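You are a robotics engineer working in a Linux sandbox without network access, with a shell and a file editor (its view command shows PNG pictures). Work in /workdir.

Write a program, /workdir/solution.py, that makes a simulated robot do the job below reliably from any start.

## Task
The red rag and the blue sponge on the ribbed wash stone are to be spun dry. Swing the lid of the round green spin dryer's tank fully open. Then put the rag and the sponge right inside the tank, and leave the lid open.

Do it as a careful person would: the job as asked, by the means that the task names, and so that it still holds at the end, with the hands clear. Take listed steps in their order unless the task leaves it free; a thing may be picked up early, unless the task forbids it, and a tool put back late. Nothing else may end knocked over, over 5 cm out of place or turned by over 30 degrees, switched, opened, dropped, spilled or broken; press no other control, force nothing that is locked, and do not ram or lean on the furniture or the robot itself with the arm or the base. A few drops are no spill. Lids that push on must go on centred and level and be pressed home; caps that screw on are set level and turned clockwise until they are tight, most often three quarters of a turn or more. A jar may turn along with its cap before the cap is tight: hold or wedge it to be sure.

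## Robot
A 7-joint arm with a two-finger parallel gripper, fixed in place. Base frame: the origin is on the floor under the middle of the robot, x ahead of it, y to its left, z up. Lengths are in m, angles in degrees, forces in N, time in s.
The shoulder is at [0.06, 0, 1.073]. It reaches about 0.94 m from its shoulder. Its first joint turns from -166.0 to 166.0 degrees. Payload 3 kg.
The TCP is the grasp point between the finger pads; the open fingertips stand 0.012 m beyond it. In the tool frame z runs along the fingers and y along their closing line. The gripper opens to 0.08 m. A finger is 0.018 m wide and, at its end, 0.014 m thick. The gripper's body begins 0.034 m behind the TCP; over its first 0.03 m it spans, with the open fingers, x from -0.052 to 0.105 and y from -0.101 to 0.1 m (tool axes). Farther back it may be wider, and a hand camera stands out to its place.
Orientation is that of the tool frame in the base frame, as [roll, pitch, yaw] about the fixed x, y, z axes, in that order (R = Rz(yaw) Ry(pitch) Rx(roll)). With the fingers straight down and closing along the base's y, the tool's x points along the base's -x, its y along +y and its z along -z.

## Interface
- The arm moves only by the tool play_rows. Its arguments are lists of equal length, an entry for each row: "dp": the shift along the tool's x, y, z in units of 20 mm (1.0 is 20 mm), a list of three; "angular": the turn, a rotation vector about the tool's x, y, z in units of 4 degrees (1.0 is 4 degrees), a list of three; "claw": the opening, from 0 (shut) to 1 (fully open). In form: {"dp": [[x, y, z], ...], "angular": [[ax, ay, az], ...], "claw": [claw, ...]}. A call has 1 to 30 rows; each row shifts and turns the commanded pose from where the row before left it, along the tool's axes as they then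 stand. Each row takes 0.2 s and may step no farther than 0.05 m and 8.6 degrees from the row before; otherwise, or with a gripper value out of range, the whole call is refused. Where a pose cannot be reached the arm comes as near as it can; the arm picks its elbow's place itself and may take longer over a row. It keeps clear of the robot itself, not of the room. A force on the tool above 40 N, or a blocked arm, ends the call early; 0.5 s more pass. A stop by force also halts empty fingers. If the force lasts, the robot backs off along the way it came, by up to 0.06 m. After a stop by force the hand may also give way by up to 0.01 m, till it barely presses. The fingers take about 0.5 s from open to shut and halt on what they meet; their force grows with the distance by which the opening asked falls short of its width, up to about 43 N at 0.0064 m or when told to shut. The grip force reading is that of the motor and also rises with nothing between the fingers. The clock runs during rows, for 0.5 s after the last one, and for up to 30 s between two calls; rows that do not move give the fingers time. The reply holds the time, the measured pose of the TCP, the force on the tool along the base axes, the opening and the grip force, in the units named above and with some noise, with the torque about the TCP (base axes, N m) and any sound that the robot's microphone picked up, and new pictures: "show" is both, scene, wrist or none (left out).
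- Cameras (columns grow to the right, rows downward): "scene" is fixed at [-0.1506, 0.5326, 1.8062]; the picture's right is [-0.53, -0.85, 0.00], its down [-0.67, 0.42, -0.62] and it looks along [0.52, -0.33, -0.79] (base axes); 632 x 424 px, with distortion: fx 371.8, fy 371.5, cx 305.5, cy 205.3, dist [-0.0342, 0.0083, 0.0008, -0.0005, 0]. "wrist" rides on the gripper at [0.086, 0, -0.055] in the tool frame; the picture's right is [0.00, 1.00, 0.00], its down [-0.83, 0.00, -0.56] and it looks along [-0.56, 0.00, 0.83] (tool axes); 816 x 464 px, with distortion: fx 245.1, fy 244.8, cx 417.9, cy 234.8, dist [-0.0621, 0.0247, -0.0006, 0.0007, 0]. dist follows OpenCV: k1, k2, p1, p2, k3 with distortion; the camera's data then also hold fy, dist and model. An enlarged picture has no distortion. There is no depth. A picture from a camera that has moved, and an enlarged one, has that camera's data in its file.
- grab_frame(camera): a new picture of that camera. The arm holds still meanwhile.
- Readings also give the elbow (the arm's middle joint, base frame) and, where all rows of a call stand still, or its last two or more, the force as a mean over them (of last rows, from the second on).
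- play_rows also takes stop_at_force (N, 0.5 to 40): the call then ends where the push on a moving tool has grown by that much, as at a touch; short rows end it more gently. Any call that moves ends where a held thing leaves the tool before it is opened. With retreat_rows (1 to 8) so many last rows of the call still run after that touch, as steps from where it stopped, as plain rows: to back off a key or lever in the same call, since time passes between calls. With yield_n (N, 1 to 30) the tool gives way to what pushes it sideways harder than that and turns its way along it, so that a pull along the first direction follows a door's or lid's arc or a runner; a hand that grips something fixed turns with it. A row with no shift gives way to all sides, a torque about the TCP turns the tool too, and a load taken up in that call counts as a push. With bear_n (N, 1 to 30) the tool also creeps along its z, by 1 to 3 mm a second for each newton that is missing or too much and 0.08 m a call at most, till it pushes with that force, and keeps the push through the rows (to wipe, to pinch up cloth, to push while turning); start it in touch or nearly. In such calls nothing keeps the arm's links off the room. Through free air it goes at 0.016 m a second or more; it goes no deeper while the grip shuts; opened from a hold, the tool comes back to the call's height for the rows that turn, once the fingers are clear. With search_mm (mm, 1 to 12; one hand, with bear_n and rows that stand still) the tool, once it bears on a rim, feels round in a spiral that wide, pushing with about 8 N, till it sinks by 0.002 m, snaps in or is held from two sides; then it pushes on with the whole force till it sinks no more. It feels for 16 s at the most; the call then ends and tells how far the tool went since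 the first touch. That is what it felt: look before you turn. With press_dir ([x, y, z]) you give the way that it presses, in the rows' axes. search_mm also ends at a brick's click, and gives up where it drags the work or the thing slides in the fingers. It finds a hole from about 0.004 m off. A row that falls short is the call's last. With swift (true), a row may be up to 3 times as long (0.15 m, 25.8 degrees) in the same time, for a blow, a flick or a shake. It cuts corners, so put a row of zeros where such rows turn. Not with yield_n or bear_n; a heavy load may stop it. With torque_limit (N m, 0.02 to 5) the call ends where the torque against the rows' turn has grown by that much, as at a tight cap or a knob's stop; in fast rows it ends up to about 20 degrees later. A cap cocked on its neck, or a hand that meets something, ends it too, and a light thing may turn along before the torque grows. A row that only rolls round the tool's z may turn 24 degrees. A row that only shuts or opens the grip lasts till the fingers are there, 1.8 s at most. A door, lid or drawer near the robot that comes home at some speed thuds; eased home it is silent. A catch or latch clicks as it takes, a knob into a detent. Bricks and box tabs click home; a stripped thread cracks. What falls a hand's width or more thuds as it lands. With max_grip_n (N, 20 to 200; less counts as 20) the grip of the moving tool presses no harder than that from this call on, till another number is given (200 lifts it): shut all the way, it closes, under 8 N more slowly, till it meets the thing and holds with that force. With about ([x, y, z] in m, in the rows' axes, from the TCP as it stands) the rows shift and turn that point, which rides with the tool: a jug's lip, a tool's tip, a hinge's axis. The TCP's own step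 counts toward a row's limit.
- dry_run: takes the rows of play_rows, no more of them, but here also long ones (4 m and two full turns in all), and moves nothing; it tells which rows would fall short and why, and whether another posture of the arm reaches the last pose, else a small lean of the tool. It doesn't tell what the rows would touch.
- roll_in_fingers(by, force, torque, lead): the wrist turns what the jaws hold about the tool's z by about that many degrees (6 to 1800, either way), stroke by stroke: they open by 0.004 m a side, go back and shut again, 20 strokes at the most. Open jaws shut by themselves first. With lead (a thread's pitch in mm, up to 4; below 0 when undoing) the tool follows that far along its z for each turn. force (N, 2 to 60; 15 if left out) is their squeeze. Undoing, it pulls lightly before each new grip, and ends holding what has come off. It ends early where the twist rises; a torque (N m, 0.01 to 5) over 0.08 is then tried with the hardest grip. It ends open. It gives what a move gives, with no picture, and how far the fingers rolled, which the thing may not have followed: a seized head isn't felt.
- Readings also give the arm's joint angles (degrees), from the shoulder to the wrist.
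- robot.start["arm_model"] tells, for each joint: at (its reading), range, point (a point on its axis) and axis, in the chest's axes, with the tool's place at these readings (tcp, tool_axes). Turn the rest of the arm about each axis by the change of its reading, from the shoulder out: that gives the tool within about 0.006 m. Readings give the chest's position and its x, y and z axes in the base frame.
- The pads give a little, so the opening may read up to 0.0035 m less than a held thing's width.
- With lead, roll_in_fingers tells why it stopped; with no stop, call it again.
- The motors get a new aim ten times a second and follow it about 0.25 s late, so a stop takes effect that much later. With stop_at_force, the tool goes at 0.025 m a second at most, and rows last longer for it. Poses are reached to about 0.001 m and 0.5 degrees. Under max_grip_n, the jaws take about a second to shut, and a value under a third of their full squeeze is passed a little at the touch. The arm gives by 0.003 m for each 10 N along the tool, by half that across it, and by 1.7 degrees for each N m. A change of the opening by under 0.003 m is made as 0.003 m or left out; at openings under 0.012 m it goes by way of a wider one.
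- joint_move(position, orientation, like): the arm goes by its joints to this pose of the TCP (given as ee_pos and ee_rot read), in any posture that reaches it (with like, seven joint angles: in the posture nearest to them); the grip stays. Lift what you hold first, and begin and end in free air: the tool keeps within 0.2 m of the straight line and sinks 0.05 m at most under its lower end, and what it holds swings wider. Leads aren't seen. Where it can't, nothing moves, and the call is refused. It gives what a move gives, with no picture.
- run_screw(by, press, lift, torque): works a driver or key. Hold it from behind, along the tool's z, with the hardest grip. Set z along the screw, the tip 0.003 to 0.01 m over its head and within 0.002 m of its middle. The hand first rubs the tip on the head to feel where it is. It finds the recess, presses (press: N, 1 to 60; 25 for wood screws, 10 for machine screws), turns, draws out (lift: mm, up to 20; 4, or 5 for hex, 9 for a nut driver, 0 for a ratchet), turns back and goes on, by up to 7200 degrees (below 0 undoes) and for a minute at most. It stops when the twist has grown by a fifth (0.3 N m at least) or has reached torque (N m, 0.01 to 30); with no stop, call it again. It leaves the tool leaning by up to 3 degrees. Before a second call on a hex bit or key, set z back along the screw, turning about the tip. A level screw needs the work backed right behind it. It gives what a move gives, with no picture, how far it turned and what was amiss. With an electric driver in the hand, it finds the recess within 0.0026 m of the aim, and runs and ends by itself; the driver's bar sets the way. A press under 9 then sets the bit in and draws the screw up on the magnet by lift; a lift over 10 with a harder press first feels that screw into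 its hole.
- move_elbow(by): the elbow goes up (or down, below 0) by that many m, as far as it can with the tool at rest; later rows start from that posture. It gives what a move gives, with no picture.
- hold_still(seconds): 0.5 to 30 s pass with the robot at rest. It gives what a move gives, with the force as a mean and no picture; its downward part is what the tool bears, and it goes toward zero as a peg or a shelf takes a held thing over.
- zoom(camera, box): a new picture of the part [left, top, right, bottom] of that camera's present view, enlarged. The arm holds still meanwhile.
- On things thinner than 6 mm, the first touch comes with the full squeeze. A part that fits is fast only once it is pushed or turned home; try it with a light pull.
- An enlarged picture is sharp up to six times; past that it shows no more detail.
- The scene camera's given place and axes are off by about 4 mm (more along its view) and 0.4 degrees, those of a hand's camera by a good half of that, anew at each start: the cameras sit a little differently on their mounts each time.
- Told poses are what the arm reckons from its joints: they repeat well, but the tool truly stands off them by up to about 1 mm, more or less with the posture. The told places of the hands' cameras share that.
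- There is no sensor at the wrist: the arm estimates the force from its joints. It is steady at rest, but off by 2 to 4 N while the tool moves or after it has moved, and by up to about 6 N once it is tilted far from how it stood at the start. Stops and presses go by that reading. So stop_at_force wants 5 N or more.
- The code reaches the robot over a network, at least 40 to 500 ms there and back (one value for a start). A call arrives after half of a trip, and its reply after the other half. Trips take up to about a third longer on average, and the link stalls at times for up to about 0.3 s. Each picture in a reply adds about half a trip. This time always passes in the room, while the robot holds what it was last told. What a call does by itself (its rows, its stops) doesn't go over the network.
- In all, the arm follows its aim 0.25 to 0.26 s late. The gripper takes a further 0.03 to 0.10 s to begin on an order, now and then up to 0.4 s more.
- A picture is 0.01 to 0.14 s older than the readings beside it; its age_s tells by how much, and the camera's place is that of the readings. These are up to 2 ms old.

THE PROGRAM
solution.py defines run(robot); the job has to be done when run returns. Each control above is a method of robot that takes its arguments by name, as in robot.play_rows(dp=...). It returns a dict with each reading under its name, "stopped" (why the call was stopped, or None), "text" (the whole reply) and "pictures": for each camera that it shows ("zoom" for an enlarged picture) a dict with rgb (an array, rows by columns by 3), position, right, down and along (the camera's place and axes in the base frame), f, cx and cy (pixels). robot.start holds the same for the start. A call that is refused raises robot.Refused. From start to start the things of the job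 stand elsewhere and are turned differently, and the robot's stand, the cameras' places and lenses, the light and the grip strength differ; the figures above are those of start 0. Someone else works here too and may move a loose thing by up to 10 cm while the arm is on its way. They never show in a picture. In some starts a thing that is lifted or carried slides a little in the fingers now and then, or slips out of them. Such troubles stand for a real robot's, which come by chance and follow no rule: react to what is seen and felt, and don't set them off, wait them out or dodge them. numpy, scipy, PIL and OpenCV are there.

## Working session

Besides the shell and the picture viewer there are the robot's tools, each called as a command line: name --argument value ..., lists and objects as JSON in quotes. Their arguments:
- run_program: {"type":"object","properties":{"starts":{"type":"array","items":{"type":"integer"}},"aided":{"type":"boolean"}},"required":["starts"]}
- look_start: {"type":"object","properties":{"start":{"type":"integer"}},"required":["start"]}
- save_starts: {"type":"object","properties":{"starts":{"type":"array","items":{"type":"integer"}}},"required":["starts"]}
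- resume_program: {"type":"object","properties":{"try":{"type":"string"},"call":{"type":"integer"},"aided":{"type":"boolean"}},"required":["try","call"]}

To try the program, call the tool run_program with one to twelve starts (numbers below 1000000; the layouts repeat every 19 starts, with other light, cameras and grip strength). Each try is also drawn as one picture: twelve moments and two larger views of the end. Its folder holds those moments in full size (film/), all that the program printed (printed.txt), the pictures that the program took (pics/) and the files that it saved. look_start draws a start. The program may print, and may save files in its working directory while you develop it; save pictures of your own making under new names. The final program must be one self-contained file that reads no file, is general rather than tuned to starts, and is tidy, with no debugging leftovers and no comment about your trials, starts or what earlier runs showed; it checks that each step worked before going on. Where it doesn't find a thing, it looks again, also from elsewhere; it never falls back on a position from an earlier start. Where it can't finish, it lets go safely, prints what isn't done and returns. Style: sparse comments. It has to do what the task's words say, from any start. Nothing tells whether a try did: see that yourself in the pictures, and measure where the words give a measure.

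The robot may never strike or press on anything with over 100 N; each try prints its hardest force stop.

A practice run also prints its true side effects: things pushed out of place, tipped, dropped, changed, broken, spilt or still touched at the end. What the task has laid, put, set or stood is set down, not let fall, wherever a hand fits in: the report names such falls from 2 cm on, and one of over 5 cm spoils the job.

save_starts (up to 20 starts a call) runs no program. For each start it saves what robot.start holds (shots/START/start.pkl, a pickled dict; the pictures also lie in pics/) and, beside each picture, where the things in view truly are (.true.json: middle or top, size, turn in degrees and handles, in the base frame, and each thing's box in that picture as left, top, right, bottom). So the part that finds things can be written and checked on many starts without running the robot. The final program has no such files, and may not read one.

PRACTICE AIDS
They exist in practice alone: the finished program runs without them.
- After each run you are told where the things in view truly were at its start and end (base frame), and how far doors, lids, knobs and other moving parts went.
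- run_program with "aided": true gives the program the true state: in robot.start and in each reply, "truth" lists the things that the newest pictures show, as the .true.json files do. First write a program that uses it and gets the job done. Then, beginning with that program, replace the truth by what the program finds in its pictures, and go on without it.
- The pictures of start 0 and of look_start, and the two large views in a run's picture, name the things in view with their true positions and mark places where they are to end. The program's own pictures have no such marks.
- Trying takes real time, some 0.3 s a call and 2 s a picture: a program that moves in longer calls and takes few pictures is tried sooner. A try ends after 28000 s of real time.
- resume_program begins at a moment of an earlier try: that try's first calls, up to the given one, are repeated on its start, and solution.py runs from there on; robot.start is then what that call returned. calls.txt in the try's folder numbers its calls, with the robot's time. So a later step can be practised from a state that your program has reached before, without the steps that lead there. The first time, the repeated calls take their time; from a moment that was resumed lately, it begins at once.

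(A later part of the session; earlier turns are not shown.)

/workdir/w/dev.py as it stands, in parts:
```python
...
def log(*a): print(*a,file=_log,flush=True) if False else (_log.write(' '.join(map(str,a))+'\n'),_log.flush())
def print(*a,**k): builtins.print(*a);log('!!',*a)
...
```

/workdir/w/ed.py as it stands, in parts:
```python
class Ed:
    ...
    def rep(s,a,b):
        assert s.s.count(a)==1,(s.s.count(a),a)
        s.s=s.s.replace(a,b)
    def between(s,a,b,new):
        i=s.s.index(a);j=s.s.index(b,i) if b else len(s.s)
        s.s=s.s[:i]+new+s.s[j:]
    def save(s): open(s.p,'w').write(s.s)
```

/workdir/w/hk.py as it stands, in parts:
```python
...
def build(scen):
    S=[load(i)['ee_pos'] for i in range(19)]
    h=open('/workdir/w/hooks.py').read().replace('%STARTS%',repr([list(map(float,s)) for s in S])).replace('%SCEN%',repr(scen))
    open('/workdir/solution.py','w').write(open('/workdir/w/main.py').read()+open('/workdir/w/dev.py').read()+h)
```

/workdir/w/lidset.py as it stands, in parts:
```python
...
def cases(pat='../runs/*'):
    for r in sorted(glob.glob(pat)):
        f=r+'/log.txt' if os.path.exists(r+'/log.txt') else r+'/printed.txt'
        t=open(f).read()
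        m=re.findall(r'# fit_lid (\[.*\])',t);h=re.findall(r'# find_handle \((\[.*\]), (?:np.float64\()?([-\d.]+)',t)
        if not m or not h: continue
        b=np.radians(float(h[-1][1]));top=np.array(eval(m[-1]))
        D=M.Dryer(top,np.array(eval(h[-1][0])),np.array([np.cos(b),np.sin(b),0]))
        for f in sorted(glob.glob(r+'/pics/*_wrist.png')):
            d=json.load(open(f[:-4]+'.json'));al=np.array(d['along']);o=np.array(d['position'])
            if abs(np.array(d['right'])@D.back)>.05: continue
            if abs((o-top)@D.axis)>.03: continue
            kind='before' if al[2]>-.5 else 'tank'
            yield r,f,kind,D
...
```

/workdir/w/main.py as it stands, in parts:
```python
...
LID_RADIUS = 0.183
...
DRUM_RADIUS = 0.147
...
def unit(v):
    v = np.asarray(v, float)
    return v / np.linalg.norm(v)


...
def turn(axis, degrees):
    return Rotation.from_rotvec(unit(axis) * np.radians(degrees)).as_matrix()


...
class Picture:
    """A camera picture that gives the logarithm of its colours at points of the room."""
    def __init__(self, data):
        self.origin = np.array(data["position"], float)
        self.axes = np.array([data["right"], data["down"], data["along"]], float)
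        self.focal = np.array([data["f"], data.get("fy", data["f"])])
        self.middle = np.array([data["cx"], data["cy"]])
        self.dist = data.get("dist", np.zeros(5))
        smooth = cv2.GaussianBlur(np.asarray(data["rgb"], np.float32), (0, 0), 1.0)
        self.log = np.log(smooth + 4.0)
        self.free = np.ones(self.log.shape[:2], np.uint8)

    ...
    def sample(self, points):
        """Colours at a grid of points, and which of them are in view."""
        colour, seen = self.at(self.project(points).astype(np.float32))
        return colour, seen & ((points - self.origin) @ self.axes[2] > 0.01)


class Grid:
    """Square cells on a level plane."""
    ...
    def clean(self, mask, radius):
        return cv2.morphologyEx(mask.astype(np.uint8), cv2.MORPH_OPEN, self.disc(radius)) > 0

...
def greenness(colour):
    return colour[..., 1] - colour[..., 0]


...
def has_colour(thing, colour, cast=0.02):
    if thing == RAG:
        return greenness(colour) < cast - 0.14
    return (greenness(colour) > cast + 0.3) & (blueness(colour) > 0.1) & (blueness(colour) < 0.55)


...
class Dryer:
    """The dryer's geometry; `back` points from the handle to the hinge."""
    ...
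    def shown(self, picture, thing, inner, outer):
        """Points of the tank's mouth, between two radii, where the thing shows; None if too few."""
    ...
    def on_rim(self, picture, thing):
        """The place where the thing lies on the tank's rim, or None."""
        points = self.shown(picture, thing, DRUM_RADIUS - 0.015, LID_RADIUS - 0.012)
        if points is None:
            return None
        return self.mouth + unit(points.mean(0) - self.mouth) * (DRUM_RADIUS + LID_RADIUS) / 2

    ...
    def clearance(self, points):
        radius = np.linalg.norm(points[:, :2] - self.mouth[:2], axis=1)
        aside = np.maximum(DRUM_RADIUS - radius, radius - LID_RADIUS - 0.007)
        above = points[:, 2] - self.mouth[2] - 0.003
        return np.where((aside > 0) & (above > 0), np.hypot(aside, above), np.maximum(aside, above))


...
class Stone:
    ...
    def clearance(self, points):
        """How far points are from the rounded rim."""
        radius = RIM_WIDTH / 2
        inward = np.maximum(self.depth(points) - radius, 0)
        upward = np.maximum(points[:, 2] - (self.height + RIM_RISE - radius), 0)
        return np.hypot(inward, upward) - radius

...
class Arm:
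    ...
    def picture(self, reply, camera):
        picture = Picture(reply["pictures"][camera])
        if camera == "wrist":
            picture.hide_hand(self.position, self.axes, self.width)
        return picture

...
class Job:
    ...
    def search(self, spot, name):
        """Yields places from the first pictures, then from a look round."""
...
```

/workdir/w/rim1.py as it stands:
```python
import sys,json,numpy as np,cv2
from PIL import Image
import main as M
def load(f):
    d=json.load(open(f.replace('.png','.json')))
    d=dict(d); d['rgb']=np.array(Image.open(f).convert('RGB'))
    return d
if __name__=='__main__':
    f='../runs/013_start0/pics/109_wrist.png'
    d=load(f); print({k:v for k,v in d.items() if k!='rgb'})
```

```bash
cd /workdir/w && cat > rim2.py <<'E'
from rim1 import *
import glob
def view(f,dryer,thing='rag'):
    p=M.Picture(load(f))
    g=M.Grid(dryer.mouth,0.22,0.001)
    c,seen=p.sample(g.points)
    rgb=np.clip((np.exp(c)-4)*1.6,0,255).astype(np.uint8)
    m=M.has_colour(thing,c)&seen
    o=rgb.copy(); o[m]=(255,0,255)
    gr=np.clip((M.greenness(c)+0.5)*255,0,255).astype(np.uint8)
    gr=np.dstack([gr]*3)
    n=rgb.shape[0]//2
    for im in (rgb,o,gr):
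        for r in (0.117,0.132,0.147,0.171,0.183): cv2.circle(im,(n,n),int(r*1000),(255,255,0),1)
    return np.hstack([np.ascontiguousarray(x) for x in (rgb,o,gr)])
if __name__=='__main__':
    back=M.turn(M.UP,45.26)[:,0]
    dryer=M.Dryer(np.array([0.6803,0.0928,0.722]),np.array([0.5838,-0.0045,0.7559]),back)
    ims=[view(f'../runs/013_start0/pics/{n}_wrist.png',dryer) for n in ('109','111')]
    Image.fromarray(np.vstack(ims)).save('/tmp/m.png')
E
python3 rim2.py
```

```text
(no output)
```

View /tmp/m.png

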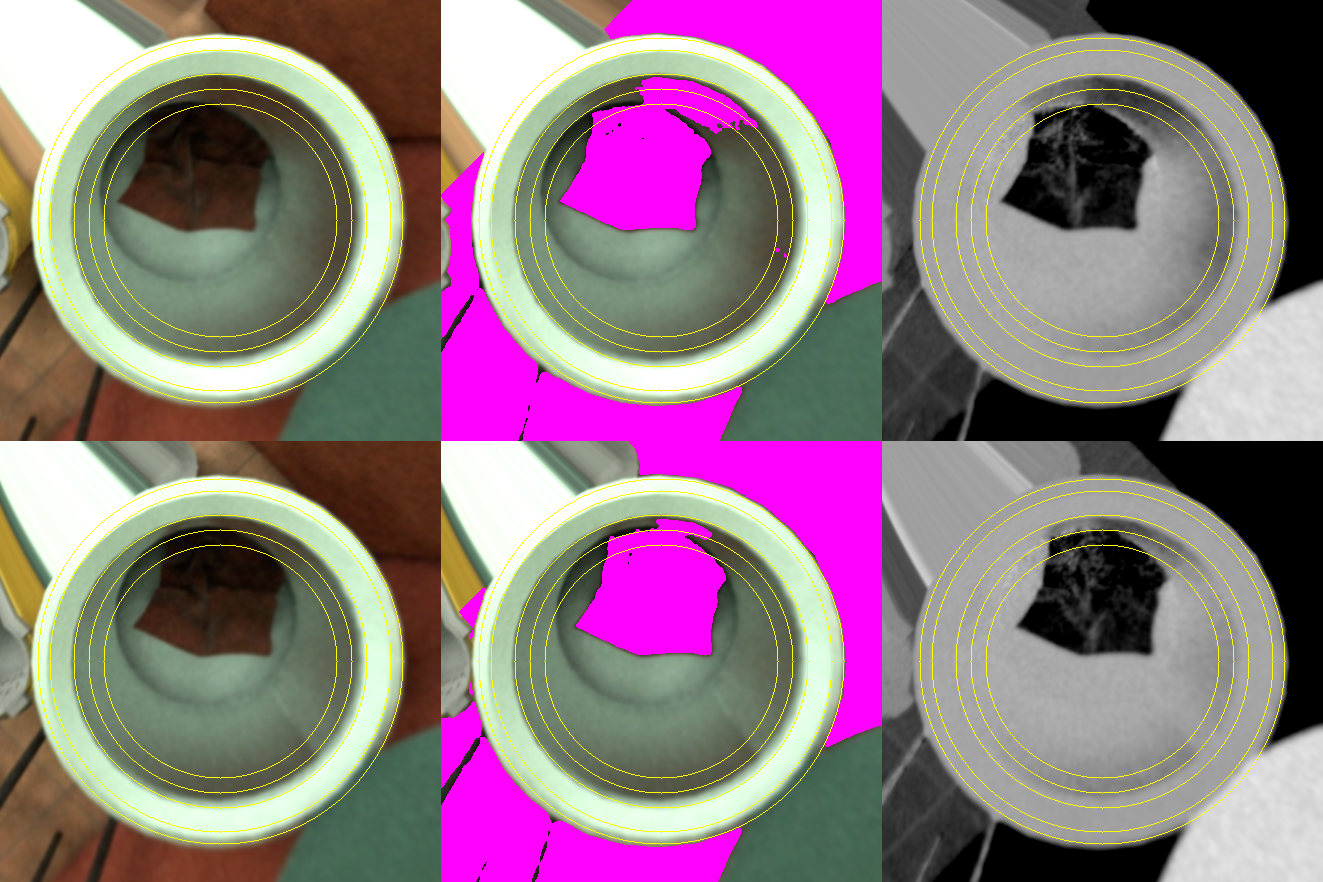

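```bash
cd /workdir/w && cat ed.py && python3 - <<'E'
from ed import Ed
e=Ed()
e.between('    def shown(self, picture, thing, inner, outer):','    def clearance(self, points):\n        radius = np.linalg.norm(points[:, :2] - self.mouth','''    def on_rim(self, picture, thing):
        """The place where the thing lies on the tank's rim, or None."""
        points = seen_in_ring(picture, thing, self.mouth, DRUM_RADIUS + 0.003, LID_RADIUS - 0.008, 0.0003)
        if points is None:
            return None
        return self.mouth + unit(points.mean(0) - self.mouth) * (DRUM_RADIUS + LID_RADIUS) / 2

    def holds(self, picture, thing):
        on_floor = seen_in_ring(picture, thing, self.floor, 0.0, DRUM_RADIUS, 0.001)
        return on_floor is not None and self.on_rim(picture, thing) is None

''')
e.rep('class Dryer:\n','''def seen_in_ring(picture, thing, middle, inner, outer, least_area):
    """The points of a level ring where the thing's colour shows, or None."""
    grid = Grid(middle, outer, 0.002)
    colour, seen = picture.sample(grid.points)
    radius = np.linalg.norm(grid.points - middle, axis=2)
    mask = seen & has_colour(thing, colour) & (radius >= inner) & (radius < outer)
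    patches = grid.patches(grid.clean(mask, 0.004), least_area)
    return grid.points[patches[0]] if patches else None


class Dryer:
''')
e.save()
E
grep -n "def on_rim" -B6 -A18 main.py; head -20 ../runs/010_start112/calls.txt; tail -12 ../runs/010_start112/log.txt
```

```text
class Ed:
    def __init__(s,p='/workdir/w/main.py'): s.p=p;s.s=open(p).read()
    def rep(s,a,b):
        assert s.s.count(a)==1,(s.s.count(a),a)
        s.s=s.s.replace(a,b)
    def between(s,a,b,new):
        i=s.s.index(a);j=s.s.index(b,i) if b else len(s.s)
        s.s=s.s[:i]+new+s.s[j:]
    def save(s): open(s.p,'w').write(s.s)
326-        fits = [self.outline_fit(picture, angle) for angle in range(int(LID_OPEN) + 5)]
327-        return float(np.argmax(fits)) if max(fits) > 60 else None
328-
329-    def stands_open(self, picture):
330-        return max(self.outline_fit(picture, LID_OPEN + off) for off in (-4, -2, 0, 2)) > 40
331-
332:    def on_rim(self, picture, thing):
333-        """The place where the thing lies on the tank's rim, or None."""
334-        points = seen_in_ring(picture, thing, self.mouth, DRUM_RADIUS + 0.003, LID_RADIUS - 0.008, 0.0003)
335-        if points is None:
336-            return None
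337-        return self.mouth + unit(points.mean(0) - self.mouth) * (DRUM_RADIUS + LID_RADIUS) / 2
338-
339-    def holds(self, picture, thing):
340-        on_floor = seen_in_ring(picture, thing, self.floor, 0.0, DRUM_RADIUS, 0.001)
341-        return on_floor is not None and self.on_rim(picture, thing) is None
342-
343-    def clearance(self, points):
344-        radius = np.linalg.norm(points[:, :2] - self.mouth[:2], axis=1)
345-        aside = np.maximum(DRUM_RADIUS - radius, radius - LID_RADIUS - 0.007)
346-        above = points[:, 2] - self.mouth[2] - 0.003
347-        return np.where((aside > 0) & (above > 0), np.hypot(aside, above), np.maximum(aside, above))
348-
349-
350-def spot_washing(picture):
1 2.5 s play_rows
2 2.5 s grab_frame
3 4.4 s play_rows
4 4.5 s grab_frame
5 6.8 s play_rows
6 6.9 s grab_frame
7 8.2 s play_rows
8 13.0 s play_rows
9 14.1 s play_rows
10 14.9 s play_rows
11 16.0 s play_rows
12 20.6 s play_rows
13 22.0 s play_rows
14 23.2 s play_rows
15 27.9 s play_rows
16 27.9 s grab_frame
17 29.8 s play_rows
18 33.0 s play_rows
19 37.7 s play_rows
20 39.3 s play_rows
135.3 carry<stow               p[0.691, 0.096, 0.969] r[176, -13, 148] F[0.8, -0.7, 0.6] w0.0241 g16.9 q[21, 27, -17, 97, 20, 67, 28] 
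136.6 straighten<stow          p[0.69, 0.096, 0.969] r[176, -12, 148] F[-0.4, -1.7, -0.1] w0.0241 g17.5 q[6, 25, 0, 97, 12, 65, 33] 
140.6 carry<stow               p[0.691, 0.094, 0.568] r[176, -12, 148] F[0.0, -1.0, 1.2] w0.0241 g16.2 q[5, 73, 2, 79, 14, 36, 26] 
145.2 touch<set_down           p[0.69, 0.093, 0.493] r[176, -12, 148] F[0.7, -1.2, 2.8] w0.0245 g16.8 q[5, 87, 2, 64, 14, 38, 26] 
147.0 grip<set_down            p[0.69, 0.093, 0.492] r[176, -12, 148] F[1.5, -1.5, -0.1] w0.0796 g0.1 q[5, 88, 2, 63, 14, 38, 26] 
148.8 set_down<stow            p[0.689, 0.094, 0.572] r[176, -12, 148] F[1.1, -1.2, 0.2] w0.0796 g0.0 q[5, 72, 2, 80, 14, 36, 26] 
152.4 rise<set_down            p[0.689, 0.092, 1.0] r[177, -12, 148] F[-0.1, -0.7, 0.3] w0.0796 g0.1 q[6, 23, 0, 96, 11, 69, 33] 
155.8 look_in_tank<in_tank     p[0.672, 0.076, 1.037] r[-180, 0, -135] F[-0.4, -1.2, -0.4] w0.0796 g0.1 q[2, 13, 6, 106, -1, 60, -37] 
# holds ('sponge', True)
156.9 look_in_tank<check_lid   p[0.672, 0.076, 1.037] r[-180, 0, -135] F[-0.2, -1.1, 1.7] w0.0796 g0.1 q[2, 14, 6, 106, -2, 61, -37] 
# stands_open True
!! Done.
```

```bash
cd /workdir/w && cat > rim3.py <<'E'
from rim1 import *
import glob,re,ast,os
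def dryer_of(run):
    top=h=z=None
    for l in open(run+'/log.txt'):
        if l.startswith('# fit_lid'): top=ast.literal_eval(l[10:].strip())
        if l.startswith('# find_handle'): h=ast.literal_eval(l[14:].strip())
        if 'touch<find_dryer' in l: z=ast.literal_eval(re.search(r'p(\[.*?\])',l).group(1))[2]-0.012
    if top is None or h is None: return None
    if z: top[2]=z
    return M.Dryer(np.array(top),np.array(h[0]),M.turn(M.UP,h[1])[:,0])
def tankpics(run,d):
    for f in sorted(glob.glob(run+'/pics/*_wrist.png')):
        j=json.load(open(f.replace('.png','.json')))
        o=np.array(j['position'])
        want=d.mouth-0.106*d.back+0.385*M.UP
        off=o-want
        if abs(off[2])<0.02 and abs(off@d.back)<0.02 and -0.02<off@d.axis<0.08 and abs(j['along'][2]+0.83)<0.03 and abs(np.array(j['right'])@d.back)<0.1: yield f
if __name__=='__main__':
  for run in sorted(glob.glob('../runs/00[89]_*')+glob.glob('../runs/01*')):
    if not os.path.exists(run+'/log.txt'): continue
    d=dryer_of(run)
    if d is None: continue
    out=[]
    for f in tankpics(run,d):
        p=M.Picture(load(f))
        r=[]
        for t in ('rag','sponge'):
            a=M.seen_in_ring(p,t,d.floor,0,M.DRUM_RADIUS,0.0001); b=M.seen_in_ring(p,t,d.mouth,M.DRUM_RADIUS+0.003,M.LID_RADIUS-0.008,0.00002)
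            r.append('%s%d%s'%(t[0],0 if a is None else len(a)*4/100,'' if b is None else '!RIM%.1f'%(len(b)*4/100)))
        out.append(' '.join(r))
    print(run[8:],' | '.join(out[:9]))
E
python3 rim3.py
```

```text
009_start100 r157 s0 | r91 s72
009_start101 r148 s0 | r33 s74
009_start104 r148 s0 | r98 s74
010_start112 r128 s0 | r70 s71 | r69 s71
010_start113 r144 s0 | r82 s73 | r82 s73
010_start114 r134 s0 | r88 s71 | r88 s71
010_start115 r154 s0 | r109 s70 | r108 s70
010_start116 r163 s0 | r136 s67 | r136 s69
010_start117 r136 s0 | r37 s74 | r36 s74
010_start118 r113 s0 | r85 s69 | r85 s69
010_start119 r121 s0 | r33 s75 | r33 s76
010_start120 r125 s0 | r96 s69 | r95 s69
010_start121 r149 s0 | r89 s73 | r88 s73
010_start122 r158 s0 | r34 s75 | r34 s76
010_start123 r158 s0 | r87 s71 | r87 s71
012_start0 r0 s0 | r0 s0 | r0 s0 | r113 s0 | r113 s0 | r110 s0 | r19 s72 | r24 s72
012_start1 r0 s0 | r0 s0 | r0 s0 | r0 s0 | r0 s0
012_start2 r0 s0 | r0 s0 | r0 s0 | r131 s0 | r131 s0 | r129 s0 | r131 s0 | r129 s0 | r131 s0
012_start3 r0 s0 | r0 s0 | r0 s0 | r159 s8 | r160 s7
013_start0 r367 s0 | r366 s0 | r367 s0 | r366 s0 | r366 s0 | r367 s0 | r364 s0 | r365 s0 | r367 s0
013_start1 r131 s0 | r130 s0 | r131 s0 | r130 s0 | r131 s0 | r25 s73 | r25 s72
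013_start2 r0 s0 | r0 s0 | r0 s0 | r166 s0 | r167 s0 | r167 s0 | r65 s71 | r65 s70
013_start3 r0 s0 | r0 s0 | r0 s0 | r139 s0 | r138 s0 | r139 s0 | r93 s72 | r93 s73
```

```bash
cd /workdir && grep -v '^ *[0-9]' runs/012_start3/log.txt | tail -30; tail -25 runs/012_start3/log.txt; cat runs/012_start3/printed.txt | tail; ls runs/012_start3/pics | tail -4; cat w/hooks.py; cat w/hk.py
```

```text
# lid_angle 44.0
# lid_angle 54.0
# angle_to 88.5
# angle_to 91.4
# lid_angle 94.0
# intersect ([0.3043, 0.5895, 0.8055], 0.0)
# intersect ([0.2478, 0.3884, 0.8267], 0.0002)
# find_stone ([0.2872, 0.5192, 0.8084], 0.052)
# intersect ([0.3039, 0.5905, 0.8036], 0.0002)
# approach ([0.3039, 0.5905, 0.8204], 'z', [0.0, 0.0, -1.0], 'head', 45, 'gap', 0.097, 'depth', [0.2507])
!! That did not work: HOOK let the rag go
!! That did not work: the sponge is not seen on the stone
# holds ('rag', False)
# holds ('rag', False)
# intersect ([0.2531, 0.3903, 0.82], 0.0019)
# approach ([0.2471, 0.4123, 0.8204], 'z', [0.0, 0.0, -1.0], 'head', -15, 'gap', 0.0158, 'depth', [0.1677])
# holds ('rag', True)
!! That did not work: the sponge is not seen on the stone
!! That did not work: the sponge is not seen on the stone
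!! That did not work: the sponge is not seen on the stone
!! That did not work: the sponge is not seen on the stone
!! That did not work: the sponge is not seen on the stone
!! That did not work: the sponge is not seen on the stone
!! That did not work: the sponge is not seen on the stone
!! That did not work: the sponge is not seen on the stone
!! That did not work: the sponge is not seen on the stone
!! That did not work: the sponge is not seen on the stone
!! That did not work: the sponge is not seen on the stone
# stands_open True
!! Not done: the sponge is not in the tank
262.7 straighten<look_over     p[0.117, 0.43, 1.229] r[180, 0, -114] F[1.2, 0.1, -0.5] w0.0797 g0.1 q[80, -22, 2, 119, 1, 84, 16] 
264.1 look_over<locate         p[0.227, 0.381, 1.229] r[180, 0, -114] F[0.4, 0.0, -1.3] w0.0797 g0.0 q[75, -26, -7, 122, -3, 84, 3] 
265.1 straighten<look_over     p[0.228, 0.381, 1.229] r[180, 0, -114] F[1.3, -0.2, -1.5] w0.0797 g0.2 q[68, -26, -1, 122, 0, 84, 1] 
!! That did not work: the sponge is not seen on the stone
266.6 look_over<locate         p[0.337, 0.334, 1.228] r[180, 0, -114] F[1.0, 0.3, -0.7] w0.0797 g0.1 q[62, -23, -10, 119, -4, 84, -12] 
267.8 straighten<look_over     p[0.337, 0.334, 1.228] r[180, 0, -114] F[0.8, -0.6, -0.4] w0.0797 g0.0 q[51, -22, -1, 119, 0, 84, -16] 
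269.9 look_over<locate         p[0.117, 0.43, 1.228] r[-180, 0, -114] F[1.1, 0.0, 0.2] w0.0797 g0.0 q[58, -24, 19, 119, 8, 84, 9] 
271.2 straighten<look_over     p[0.117, 0.43, 1.228] r[180, 0, -114] F[0.5, -0.4, -0.3] w0.0797 g0.0 q[80, -23, 2, 119, 1, 84, 15] 
272.8 look_over<locate         p[0.228, 0.382, 1.228] r[180, 0, -114] F[0.4, -0.3, -0.4] w0.0797 g0.1 q[73, -26, -6, 122, -2, 84, 2] 
!! That did not work: the sponge is not seen on the stone
274.3 look_over<locate         p[0.337, 0.334, 1.229] r[180, 0, -114] F[0.2, 0.0, -1.0] w0.0797 g0.1 q[69, -24, -16, 119, -6, 84, -10] 
275.7 straighten<look_over     p[0.337, 0.334, 1.228] r[180, 0, -114] F[0.3, 0.0, -1.5] w0.0797 g0.0 q[51, -22, 0, 119, 0, 84, -16] 
278.5 look_over<locate         p[0.119, 0.429, 1.23] r[180, 0, -114] F[0.7, 0.1, -0.6] w0.0797 g0.0 q[58, -24, 19, 119, 8, 84, 9] 
280.6 straighten<look_over     p[0.119, 0.429, 1.23] r[180, 0, -114] F[2.4, 0.6, 0.6] w0.0797 g0.1 q[80, -23, 2, 119, 1, 83, 15] 
282.1 look_over<locate         p[0.227, 0.382, 1.229] r[180, 0, -114] F[0.4, 0.4, -0.2] w0.0797 g0.0 q[74, -26, -6, 121, -2, 84, 2] 
!! That did not work: the sponge is not seen on the stone
283.6 look_over<locate         p[0.337, 0.333, 1.228] r[180, 0, -114] F[-0.2, 0.9, -0.7] w0.0797 g0.0 q[69, -24, -15, 119, -6, 84, -10] 
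285.0 straighten<look_over     p[0.337, 0.333, 1.229] r[-180, 0, -114] F[0.4, 1.1, -0.2] w0.0797 g0.0 q[50, -23, 0, 119, 0, 84, -16] 
287.1 look_over<locate         p[0.116, 0.431, 1.228] r[-180, 0, -114] F[1.0, 0.6, -1.4] w0.0797 g0.0 q[57, -24, 20, 119, 8, 84, 9] 
288.4 straighten<look_over     p[0.117, 0.431, 1.228] r[-180, 0, -114] F[0.9, 0.5, -1.3] w0.0797 g0.1 q[80, -22, 2, 119, 1, 84, 16] 
289.9 look_over<locate         p[0.227, 0.381, 1.228] r[-180, 0, -114] F[0.2, -0.1, 0.4] w0.0797 g0.0 q[74, -26, -6, 122, -2, 84, 2] 
!! That did not work: the sponge is not seen on the stone
294.3 look_in_tank<check_lid   p[0.706, 0.111, 1.036] r[-180, 0, -135] F[0.2, 0.1, -1.0] w0.0797 g0.1 q[43, 25, -39, 96, 17, 65, -46] 
# stands_open True
!! Not done: the sponge is not in the tank
That did not work: the sponge is not seen on the stone
That did not work: the sponge is not seen on the stone
That did not work: the sponge is not seen on the stone
That did not work: the sponge is not seen on the stone
That did not work: the sponge is not seen on the stone
That did not work: the sponge is not seen on the stone
That did not work: the sponge is not seen on the stone
That did not work: the sponge is not seen on the stone
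That did not work: the sponge is not seen on the stone
Not done: the sponge is not in the tank
238_wrist.json
238_wrist.png
240_wrist.json
240_wrist.png

# ---- practice hooks: put things in awkward places once, then let the program recover
STARTS=%STARTS%
U=unit([1,1,0]);V=unit([-1,1,0])
SCEN=%SCEN%
_carry=Job.carry
_run=run
TODO={}
def run(robot):
    p=np.array(robot.start['ee_pos']);k=int(np.argmin(np.linalg.norm(np.array(STARTS)-p,axis=1)))
    TODO.update(SCEN.get(k,{}));print('scenario',k,TODO);_run(robot)
def carry(self,thing,poses,step=0.03):
    _carry(self,thing,poses,step)
    if thing in TODO and (len(poses)==1):
        u,v,z,yaw,roll=TODO.pop(thing);a=self.arm;c=self.dryer.top
        if thing==RAG and 'first' in TODO: pass
        t=at_height(c+u*U+v*V,z);A=turn(UP,yaw)@a.axes if thing==RAG else facing(turn(UP,yaw)@-V,*roll)
        a.follow([(at_height(t,max(z,a.position[2])),A)]);a.follow([(t+.02*UP,A)],step=.02);a.follow([(t,A)],stop_at_force=6)
        a.grip(.075,rows=4);a.follow([(a.position+.1*UP,A)]);a.grip(0.0,rows=2);a.look()
        self.astray.add(thing)
        raise Trouble('HOOK let the %s go'%thing)
Job.carry=carry
_lift=Job.lift_lid
def lift(self,angle):
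    if TODO.get('lid'):
        stop=TODO['lid'].pop(0);f=Arm.follow
        def g(s,poses,*a,**k):
            if 'yield_n' in k: poses=poses[:max(1,int((stop-angle)/(56-angle)*20))]
            return f(s,poses,*a,**k)
        Arm.follow=g
        try: return _lift(self,angle)
        finally: Arm.follow=f
    return _lift(self,angle)
Job.lift_lid=lift
import sys;from geo import *
def build(scen):
    S=[load(i)['ee_pos'] for i in range(19)]
    h=open('/workdir/w/hooks.py').read().replace('%STARTS%',repr([list(map(float,s)) for s in S])).replace('%SCEN%',repr(scen))
    open('/workdir/solution.py','w').write(open('/workdir/w/main.py').read()+open('/workdir/w/dev.py').read()+h)
```

```bash
cd /workdir/w && python3 - <<'E'
from ed import Ed
e=Ed()
e.rep('def seen_in_ring(picture, thing, middle, inner, outer, least_area):','def seen_in_ring(picture, thing, middle, inner, outer):')
e.rep('grid.patches(grid.clean(mask, 0.004), least_area)','grid.patches(grid.clean(mask, 0.004), 0.0003)')
e.rep('LID_RADIUS - 0.008, 0.0003)','LID_RADIUS - 0.008)')
e.rep('0.0, DRUM_RADIUS, 0.001)','0.0, DRUM_RADIUS)')
e.save()
from hk import build
build({0:{'rag':(-0.045,0.155,0.86,0,0)},
       1:{'rag':(-0.165,0.02,0.86,0,0)},
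       2:{'rag':(-0.03,0.168,0.88,0,0),'lid':[5]},
       3:{'sponge':(0.035,0.62,0.85,20,(0,0)),'rag':(0.06,0.66,0.9,0,0)}})
E
cd .. && rm -f log.txt; cat w/dev.py | head -60
```

```text
# ---- development logging
import builtins, inspect
_log=open('log.txt','w') if __name__!='solution' or True else None
def log(*a): print(*a,file=_log,flush=True) if False else (_log.write(' '.join(map(str,a))+'\n'),_log.flush())
def print(*a,**k): builtins.print(*a);log('!!',*a)
_note=Arm.note
def note(self,reply):
    r=_note(self,reply)
    names=[f.function for f in inspect.stack()[1:7] if f.function not in('follow','move','look_from','attempt','work','run','<genexpr>')]
    snd=[l for l in reply['text'].split('\n') if 'sound' in l.lower() or 'hear' in l.lower()] if 'text' in reply else []
    log('%5.1f %-24s p%s r%s F%s w%.4f g%.1f q%s %s'%(reply['clock'],'<'.join(names[:2]),np.round(self.position,3).tolist(),np.round(reply['ee_rot']).astype(int).tolist(),reply['contact_force'],self.width,reply['finger_force'],np.round(self.joints).astype(int).tolist(),(reply.get('stopped') or '')[8:62]+(' SOUND '+snd[0] if snd else '')))
    return r
Arm.note=note
def _wrap(owner,name,fmt):
    f=owner[name] if isinstance(owner,dict) else getattr(owner,name)
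    def g(*a,**k):
        r=f(*a,**k);log('#',name,fmt(r,a));return r
    if isinstance(owner,dict): owner[name]=g
    else: setattr(owner,name,g)
def _r(x): return np.round(x,4).tolist()
G=globals()
_wrap(G,'fit_lid',lambda r,a:_r(r))
_wrap(G,'find_handle',lambda r,a:(_r(r[0]),round(float(bearing(r[1])),2)))
_wrap(G,'intersect',lambda r,a:(_r(r[0]),_r(r[1])))
_wrap(G,'fit_sponge',lambda r,a:(_r(r[0]),round(float(bearing(r[1])),1),r[2]))
_wrap(Dryer,'lid_angle',lambda r,a:r)
_wrap(Dryer,'stands_open',lambda r,a:r)
_wrap(Dryer,'angle_to',lambda r,a:round(float(r),1))
_wrap(Dryer,'holds',lambda r,a:(a[2],bool(r)))
_wrap(Job,'approach',lambda r,a:(_r(r[0]),'z',_r(r[1][:,2]),'head',round(bearing(-r[1][:,0])),'gap',_r(r[2]),'depth',_r(a[0].stone.depth(a[1][None]))))
def _st(r,a):
    s=a[0].stone;cv2.imwrite('stone.png',np.clip(s.inset*1000,0,255).astype(np.uint8));return _r(s.middle),round(float(s.cast),3)
_wrap(Job,'find_stone',_st)
```

run_program --starts '[0,1,2,3]'

```text
start 0: the program ran to its end; ended at 396 s after 256 calls; force stops 0; side effects: stone rag on the floor; picture: runs/014_start0/film.png
truly, at the start (base frame, m): spin dryer lid middle [0.684, 0.09, 0.713], turned to -0.0 degrees (shut 0.0, open 92.0); sponge middle [0.212, 0.353, 0.825]; red rag middle [0.269, 0.554, 0.81], its own corners [[0.282, 0.379, 0.809], [0.439, 0.559, 0.811], [0.258, 0.72, 0.81], [0.101, 0.54, 0.812]], 100% lying open
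truly, at the end (base frame, m): spin dryer lid middle [0.818, 0.224, 0.894], turned to 92.0 degrees (shut 0.0, open 92.0); sponge middle [0.683, 0.1, 0.476]; spin dryer drum top [0.686, 0.092, 0.462], turned -45.0 degrees; spin dryer dial middle [0.52, -0.046, 0.63], turned to -0.0 degrees (shut 0.0, open 90.0)
truly, parts that move: spin dryer lid turns from 0 (shut) to 92 (open) degrees: -0 at the start, -0 to 92 on the way, 92 at the end; water heater gas valve turns from 0 (shut) to 90 (open) degrees: -0 at the start, -0 to -0 on the way, -0 at the end; spin dryer dial turns from 0 (shut) to 90 (open) degrees: -0 at the start, -0 to -0 on the way, -0 at the end
scenario 0 {'rag': (-0.045, 0.155, 0.86, 0, 0)}
That did not work: HOOK let the rag go
That did not work: the rag is not seen on the stone
That did not work: the rag is not seen on the stone
That did not work: the rag is not seen on the stone
That did not work: the rag is not seen on the stone
That did not work: the rag is not seen on the stone
That did not work: the rag is not seen on the stone
That did not work: the rag is not seen on the stone
That did not work: the rag is not seen on the stone
That did not work: the rag is not seen on the stone
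That did not work: the rag is not seen on the stone
That did not work: the rag is not seen on the stone
That did not work: the rag is not seen on the stone
Not done: the rag is not in the tank

start 1: the program ran to its end; ended at 211 s after 99 calls; force stops 0; side effects: none; picture: runs/014_start1/film.png
truly, at the start (base frame, m): spin dryer lid middle [0.684, 0.09, 0.713], turned to -0.0 degrees (shut 0.0, open 92.0); sponge middle [0.212, 0.353, 0.825]; red rag middle [0.268, 0.554, 0.81], its own corners [[0.282, 0.38, 0.809], [0.438, 0.559, 0.811], [0.258, 0.72, 0.81], [0.101, 0.54, 0.812]], 100% lying open
truly, at the end (base frame, m): spin dryer lid middle [0.818, 0.224, 0.894], turned to 92.0 degrees (shut 0.0, open 92.0); spin dryer drum top [0.686, 0.092, 0.462], turned -45.0 degrees; red rag middle [0.714, 0.093, 0.49], its own corners [[0.601, 0.11, 0.469], [0.742, 0.0, 0.461], [0.699, 0.065, 0.496], [0.635, 0.118, 0.478]], 31% lying open
truly, parts that move: spin dryer lid turns from 0 (shut) to 92 (open) degrees: -0 at the start, -0 to 92 on the way, 92 at the end; water heater gas valve turns from 0 (shut) to 90 (open) degrees: -0 at the start, -0 to -0 on the way, -0 at the end; spin dryer dial turns from 0 (shut) to 90 (open) degrees: -0 at the start, -0 to -0 on the way, 0 at the end
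scenario 1 {'rag': (-0.165, 0.02, 0.86, 0, 0)}
That did not work: HOOK let the rag go
Done.

start 2: the program ran to its end; ended at 446 s after 274 calls; force stops 0; side effects: stone rag on the floor; picture: runs/014_start2/film.png
truly, at the start (base frame, m): spin dryer lid middle [0.72, 0.055, 0.713], turned to -0.0 degrees (shut 0.0, open 92.0); sponge middle [0.247, 0.318, 0.825]; red rag middle [0.304, 0.519, 0.81], its own corners [[0.317, 0.344, 0.809], [0.474, 0.524, 0.811], [0.293, 0.685, 0.81], [0.137, 0.505, 0.812]], 100% lying open
truly, at the end (base frame, m): spin dryer lid middle [0.853, 0.189, 0.894], turned to 92.0 degrees (shut 0.0, open 92.0); sponge middle [0.707, 0.051, 0.476]; spin dryer drum top [0.721, 0.057, 0.462], turned -45.0 degrees; spin dryer dial middle [0.555, -0.082, 0.63], turned to -0.0 degrees (shut 0.0, open 90.0)
truly, parts that move: spin dryer lid turns from 0 (shut) to 92 (open) degrees: -0 at the start, -0 to 92 on the way, 92 at the end; water heater gas valve turns from 0 (shut) to 90 (open) degrees: -0 at the start, -0 to -0 on the way, -0 at the end; spin dryer dial turns from 0 (shut) to 90 (open) degrees: -0 at the start, -0 to -0 on the way, -0 at the end
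scenario 2 {'rag': (-0.03, 0.168, 0.88, 0, 0), 'lid': [5]}
That did not work: the lid is not up yet
That did not work: HOOK let the rag go
That did not work: the rag is not seen on the stone
That did not work: the rag is not seen on the stone
That did not work: the rag is not seen on the stone
That did not work: the rag is not seen on the stone
That did not work: the rag is not seen on the stone
That did not work: the rag is not seen on the stone
That did not work: the rag is not seen on the stone
That did not work: the rag is not seen on the stone
That did not work: the rag is not seen on the stone
That did not work: the rag is not seen on the stone
That did not work: the rag is not seen on the stone
That did not work: the rag is not seen on the stone
Not done: the rag is not in the tank

start 3: the program ran to its end; ended at 254 s after 140 calls; force stops 0; side effects: none; picture: runs/014_start3/film.png
truly, at the start (base frame, m): spin dryer lid middle [0.72, 0.126, 0.713], turned to -0.0 degrees (shut 0.0, open 92.0); sponge middle [0.247, 0.389, 0.825]; red rag middle [0.304, 0.589, 0.81], its own corners [[0.317, 0.415, 0.809], [0.474, 0.595, 0.811], [0.293, 0.755, 0.81], [0.137, 0.576, 0.812]], 100% lying open
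truly, at the end (base frame, m): spin dryer lid middle [0.853, 0.259, 0.894], turned to 92.0 degrees (shut 0.0, open 92.0); sponge middle [0.705, 0.122, 0.476]; spin dryer drum top [0.721, 0.127, 0.462], turned -45.0 degrees; red rag middle [0.696, 0.106, 0.491], its own corners [[0.624, 0.145, 0.463], [0.735, 0.08, 0.462], [0.735, 0.086, 0.496], [0.645, 0.115, 0.489]], 25% lying open
truly, parts that move: spin dryer lid turns from 0 (shut) to 92 (open) degrees: -0 at the start, -0 to 92 on the way, 92 at the end; water heater gas valve turns from 0 (shut) to 90 (open) degrees: -0 at the start, -0 to -0 on the way, -0 at the end; spin dryer dial turns from 0 (shut) to 90 (open) degrees: -0 at the start, -0 to -0 on the way, -0 at the end
scenario 3 {'sponge': (0.035, 0.62, 0.85, 20, (0, 0)), 'rag': (0.06, 0.66, 0.9, 0, 0)}
That did not work: HOOK let the rag go
That did not work: HOOK let the sponge go
That did not work: the sponge lies on the rag
Done.
```

```bash
cd /workdir && grep -n "HOOK" -A70 runs/014_start1/log.txt | cut -c1-190
```

```text
53:!! That did not work: HOOK let the rag go
54-100.1 rise                     p[0.555, -0.009, 1.0] r[-180, 0, -135] F[0.4, 0.7, -1.1] w0.0000 g18.5 q[49, -6, -49, 134, -6, 50, -42] 
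55-102.5 straighten<<module>      p[0.555, -0.009, 1.001] r[180, 0, -135] F[0.0, -1.1, 0.9] w0.0000 g18.0 q[4, -4, -5, 134, 0, 50, -46] 
56-107.2 look_over<locate         p[0.09, 0.412, 1.228] r[-180, 0, -111] F[-0.4, -0.9, -1.0] w0.0796 g0.1 q[28, -38, 41, 121, 24, 90, -6] 
57-109.6 straighten<look_over     p[0.09, 0.411, 1.228] r[-180, 0, -111] F[1.6, -1.9, -0.3] w0.0796 g0.1 q[83, -26, 2, 122, 1, 84, 16] 
58-112.5 look_over<locate         p[0.276, 0.434, 1.009] r[180, 0, -113] F[1.0, -1.4, -0.2] w0.0796 g0.2 q[72, -6, -9, 136, -1, 50, -3] 
59-113.7 straighten<look_over     p[0.276, 0.434, 1.009] r[-180, 0, -113] F[-0.4, -1.6, 2.3] w0.0796 g0.0 q[66, -6, -2, 136, 0, 50, -4] 
60-# intersect ([0.2117, 0.3564, 0.8289], 0.0023)
61-# fit_sponge ([0.213, 0.3554, 0.8245], -44.1, 0.031)
62-# approach ([0.213, 0.3554, 0.8257], 'z', [-0.0606, -0.0626, -0.9962], 'head', -44, 'gap', 0.0137, 'depth', [0.15])
63-118.3 pick_sponge<pick         p[0.216, 0.359, 0.891] r[-175, 0, 136] F[-0.3, -0.4, 0.9] w0.0796 g0.0 q[54, -5, 12, 154, 5, 35, 107] 
64-# fit_sponge ([0.2112, 0.3562, 0.8245], -45.0, 0.031)
65-119.5 pick_sponge<pick         p[0.214, 0.358, 0.867] r[-175, 0, 136] F[1.7, -0.4, -1.6] w0.0796 g0.1 q[54, -1, 12, 155, 4, 31, 107] 
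66-123.5 touch<pick_sponge        p[0.213, 0.356, 0.824] r[-175, 0, 136] F[0.9, -1.0, 0.0] w0.0792 g0.1 q[54, 7, 12, 155, 0, 23, 109] in row 16: the force on the tool changed by as much as
67-124.9 touch<pick_sponge        p[0.213, 0.356, 0.824] r[-175, 0, 136] F[1.0, 0.0, -0.4] w0.0792 g0.1 q[54, 7, 12, 156, 0, 22, 110] in row 2: the force on the tool changed by as much as 
68-125.8 pick_sponge<pick         p[0.212, 0.356, 0.827] r[-175, 0, 136] F[0.8, -0.7, 0.6] w0.0796 g0.1 q[54, 6, 12, 155, 2, 23, 109] 
69-128.5 grip<pick_sponge         p[0.212, 0.356, 0.827] r[-175, 0, 136] F[0.9, -0.3, -0.2] w0.0266 g14.5 q[54, 6, 12, 155, 1, 23, 108] 
70-130.8 carry<carry              p[0.212, 0.355, 0.968] r[-175, 0, 136] F[0.8, -1.6, -0.6] w0.0248 g16.5 q[54, -17, 13, 152, 7, 49, 104] 
71-133.2 carry<carry              p[0.424, 0.297, 0.969] r[176, -12, 148] F[0.1, -0.1, 1.5] w0.0248 g17.2 q[43, -4, -7, 140, 17, 47, 56] 
72-136.3 carry<carry              p[0.69, 0.098, 0.969] r[177, -13, 148] F[1.8, 0.1, 0.9] w0.0248 g16.9 q[24, 27, -21, 97, 21, 67, 27] 
73-137.8 straighten<stow          p[0.69, 0.098, 0.969] r[177, -12, 148] F[0.1, -0.5, -0.2] w0.0248 g16.9 q[6, 25, 0, 97, 11, 65, 33] 
74-141.9 carry<carry              p[0.69, 0.097, 0.565] r[176, -12, 148] F[0.1, -1.0, 0.7] w0.0248 g17.1 q[5, 74, 2, 78, 14, 36, 26] 
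75-146.4 touch<set_down           p[0.69, 0.096, 0.492] r[176, -12, 148] F[0.6, -0.8, 0.1] w0.0248 g16.8 q[5, 88, 2, 63, 13, 38, 27] 
76-148.3 grip<set_down            p[0.69, 0.096, 0.492] r[176, -12, 149] F[0.6, -0.1, 0.9] w0.0799 g0.2 q[5, 88, 2, 63, 13, 38, 26] 
77-150.2 set_down<stow            p[0.69, 0.096, 0.571] r[177, -13, 148] F[-0.7, -1.4, 0.2] w0.0799 g0.1 q[5, 73, 2, 79, 14, 37, 27] 
78-153.8 rise<set_down            p[0.69, 0.095, 0.999] r[177, -13, 148] F[0.9, -0.3, -1.1] w0.0799 g0.1 q[6, 24, 0, 96, 11, 69, 34] 
79-157.4 look_in_tank<in_tank     p[0.671, 0.078, 1.036] r[180, 0, -135] F[0.9, -1.3, -0.6] w0.0799 g0.0 q[2, 14, 6, 106, -1, 60, -37] 
80-# holds ('sponge', True)
81-158.8 look_in_tank<in_tank     p[0.672, 0.079, 1.036] r[180, 0, -135] F[-0.8, 0.3, -0.8] w0.0799 g0.0 q[2, 14, 6, 106, -2, 60, -37] 
82-# holds ('rag', False)
83-160.4 look_in_tank<in_tank     p[0.629, 0.122, 1.036] r[-180, 0, -135] F[1.4, -1.7, 0.9] w0.0799 g0.0 q[4, 8, 8, 114, -2, 58, -32] 
84-# holds ('rag', False)
85-162.0 look_in_tank<pick        p[0.672, 0.079, 1.035] r[180, 0, -135] F[0.3, 0.8, -0.2] w0.0799 g0.1 q[2, 14, 6, 106, -1, 61, -37] 
86-165.3 pick_rag_from_rim<pick   p[0.547, 0.006, 0.758] r[-180, 0, -148] F[-0.5, 0.1, 1.2] w0.0637 g0.1 q[-1, 28, 2, 138, -2, 15, -29] 
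87-169.4 touch<pinch              p[0.545, 0.007, 0.715] r[-180, 0, -148] F[0.8, -0.8, 3.5] w0.0637 g0.1 q[0, 35, 1, 135, -3, 10, -28] in row 17: the force on the tool changed by as much as
88-170.5 touch<pinch              p[0.545, 0.007, 0.715] r[-180, 0, -148] F[1.5, -0.2, 2.0] w0.0637 g0.9 q[0, 35, 1, 135, -3, 10, -28] in row 2: the force on the tool changed by as much as 
89-171.6 grip<pinch               p[0.545, 0.007, 0.715] r[-180, 0, -148] F[0.3, -0.9, 4.1] w0.0637 g0.2 q[0, 35, 0, 135, -3, 10, -28] 
90-177.5 grip<pinch               p[0.545, 0.007, 0.715] r[-180, 0, -148] F[1.3, 0.3, 6.0] w0.0076 g3.8 q[0, 35, 0, 135, -3, 10, -28] 
91-182.4 carry<carry              p[0.544, 0.006, 1.117] r[-180, 0, -148] F[0.1, -0.8, -1.2] w0.0040 g22.6 q[-2, -13, 2, 126, 0, 67, -31] 
92-185.1 carry<carry              p[0.631, 0.092, 1.119] r[176, -12, 148] F[-1.6, -1.8, 0.4] w0.0040 g23.1 q[0, 8, 6, 100, 10, 80, 36] 
93-186.2 carry<carry              p[0.69, 0.096, 1.119] r[176, -12, 148] F[0.2, -0.2, 0.8] w0.0040 g23.3 q[0, 20, 6, 84, 8, 84, 37] 
94-191.6 carry<carry              p[0.689, 0.096, 0.566] r[176, -12, 148] F[0.0, -0.3, 0.1] w0.0040 g22.9 q[3, 74, 5, 79, 10, 36, 29] 
95-195.9 touch<set_down           p[0.691, 0.096, 0.506] r[176, -12, 148] F[0.3, 0.6, 3.0] w0.0040 g23.0 q[3, 85, 5, 66, 9, 37, 28] in row 18: the force on the tool changed by as much as
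96-197.3 touch<set_down           p[0.692, 0.097, 0.505] r[176, -12, 148] F[0.6, 0.7, 5.0] w0.0040 g22.8 q[3, 86, 5, 66, 9, 37, 28] in row 4: the force on the tool changed by as much as 
97-199.8 grip<set_down            p[0.692, 0.097, 0.504] r[176, -12, 148] F[0.8, -0.1, -0.2] w0.0799 g0.0 q[3, 86, 5, 66, 9, 37, 28] 
98-201.7 set_down<stow            p[0.689, 0.096, 0.582] r[177, -13, 148] F[1.4, -1.1, -1.4] w0.0799 g0.0 q[3, 71, 5, 81, 10, 37, 29] 
99-205.2 rise<set_down            p[0.69, 0.094, 1.001] r[177, -13, 148] F[0.1, 0.1, -0.8] w0.0799 g0.0 q[2, 24, 4, 95, 10, 70, 34] 
100-208.7 look_in_tank<in_tank     p[0.672, 0.079, 1.036] r[180, 0, -134] F[2.0, -0.8, 1.9] w0.0799 g0.0 q[-2, 14, 10, 106, -3, 61, -36] 
101-# holds ('rag', True)
102-210.2 look_in_tank<check_lid   p[0.671, 0.079, 1.036] r[180, 0, -135] F[0.6, -0.2, 0.3] w0.0799 g0.0 q[-2, 14, 10, 106, -3, 61, -35] 
103-# stands_open True
104-!! Done.
```

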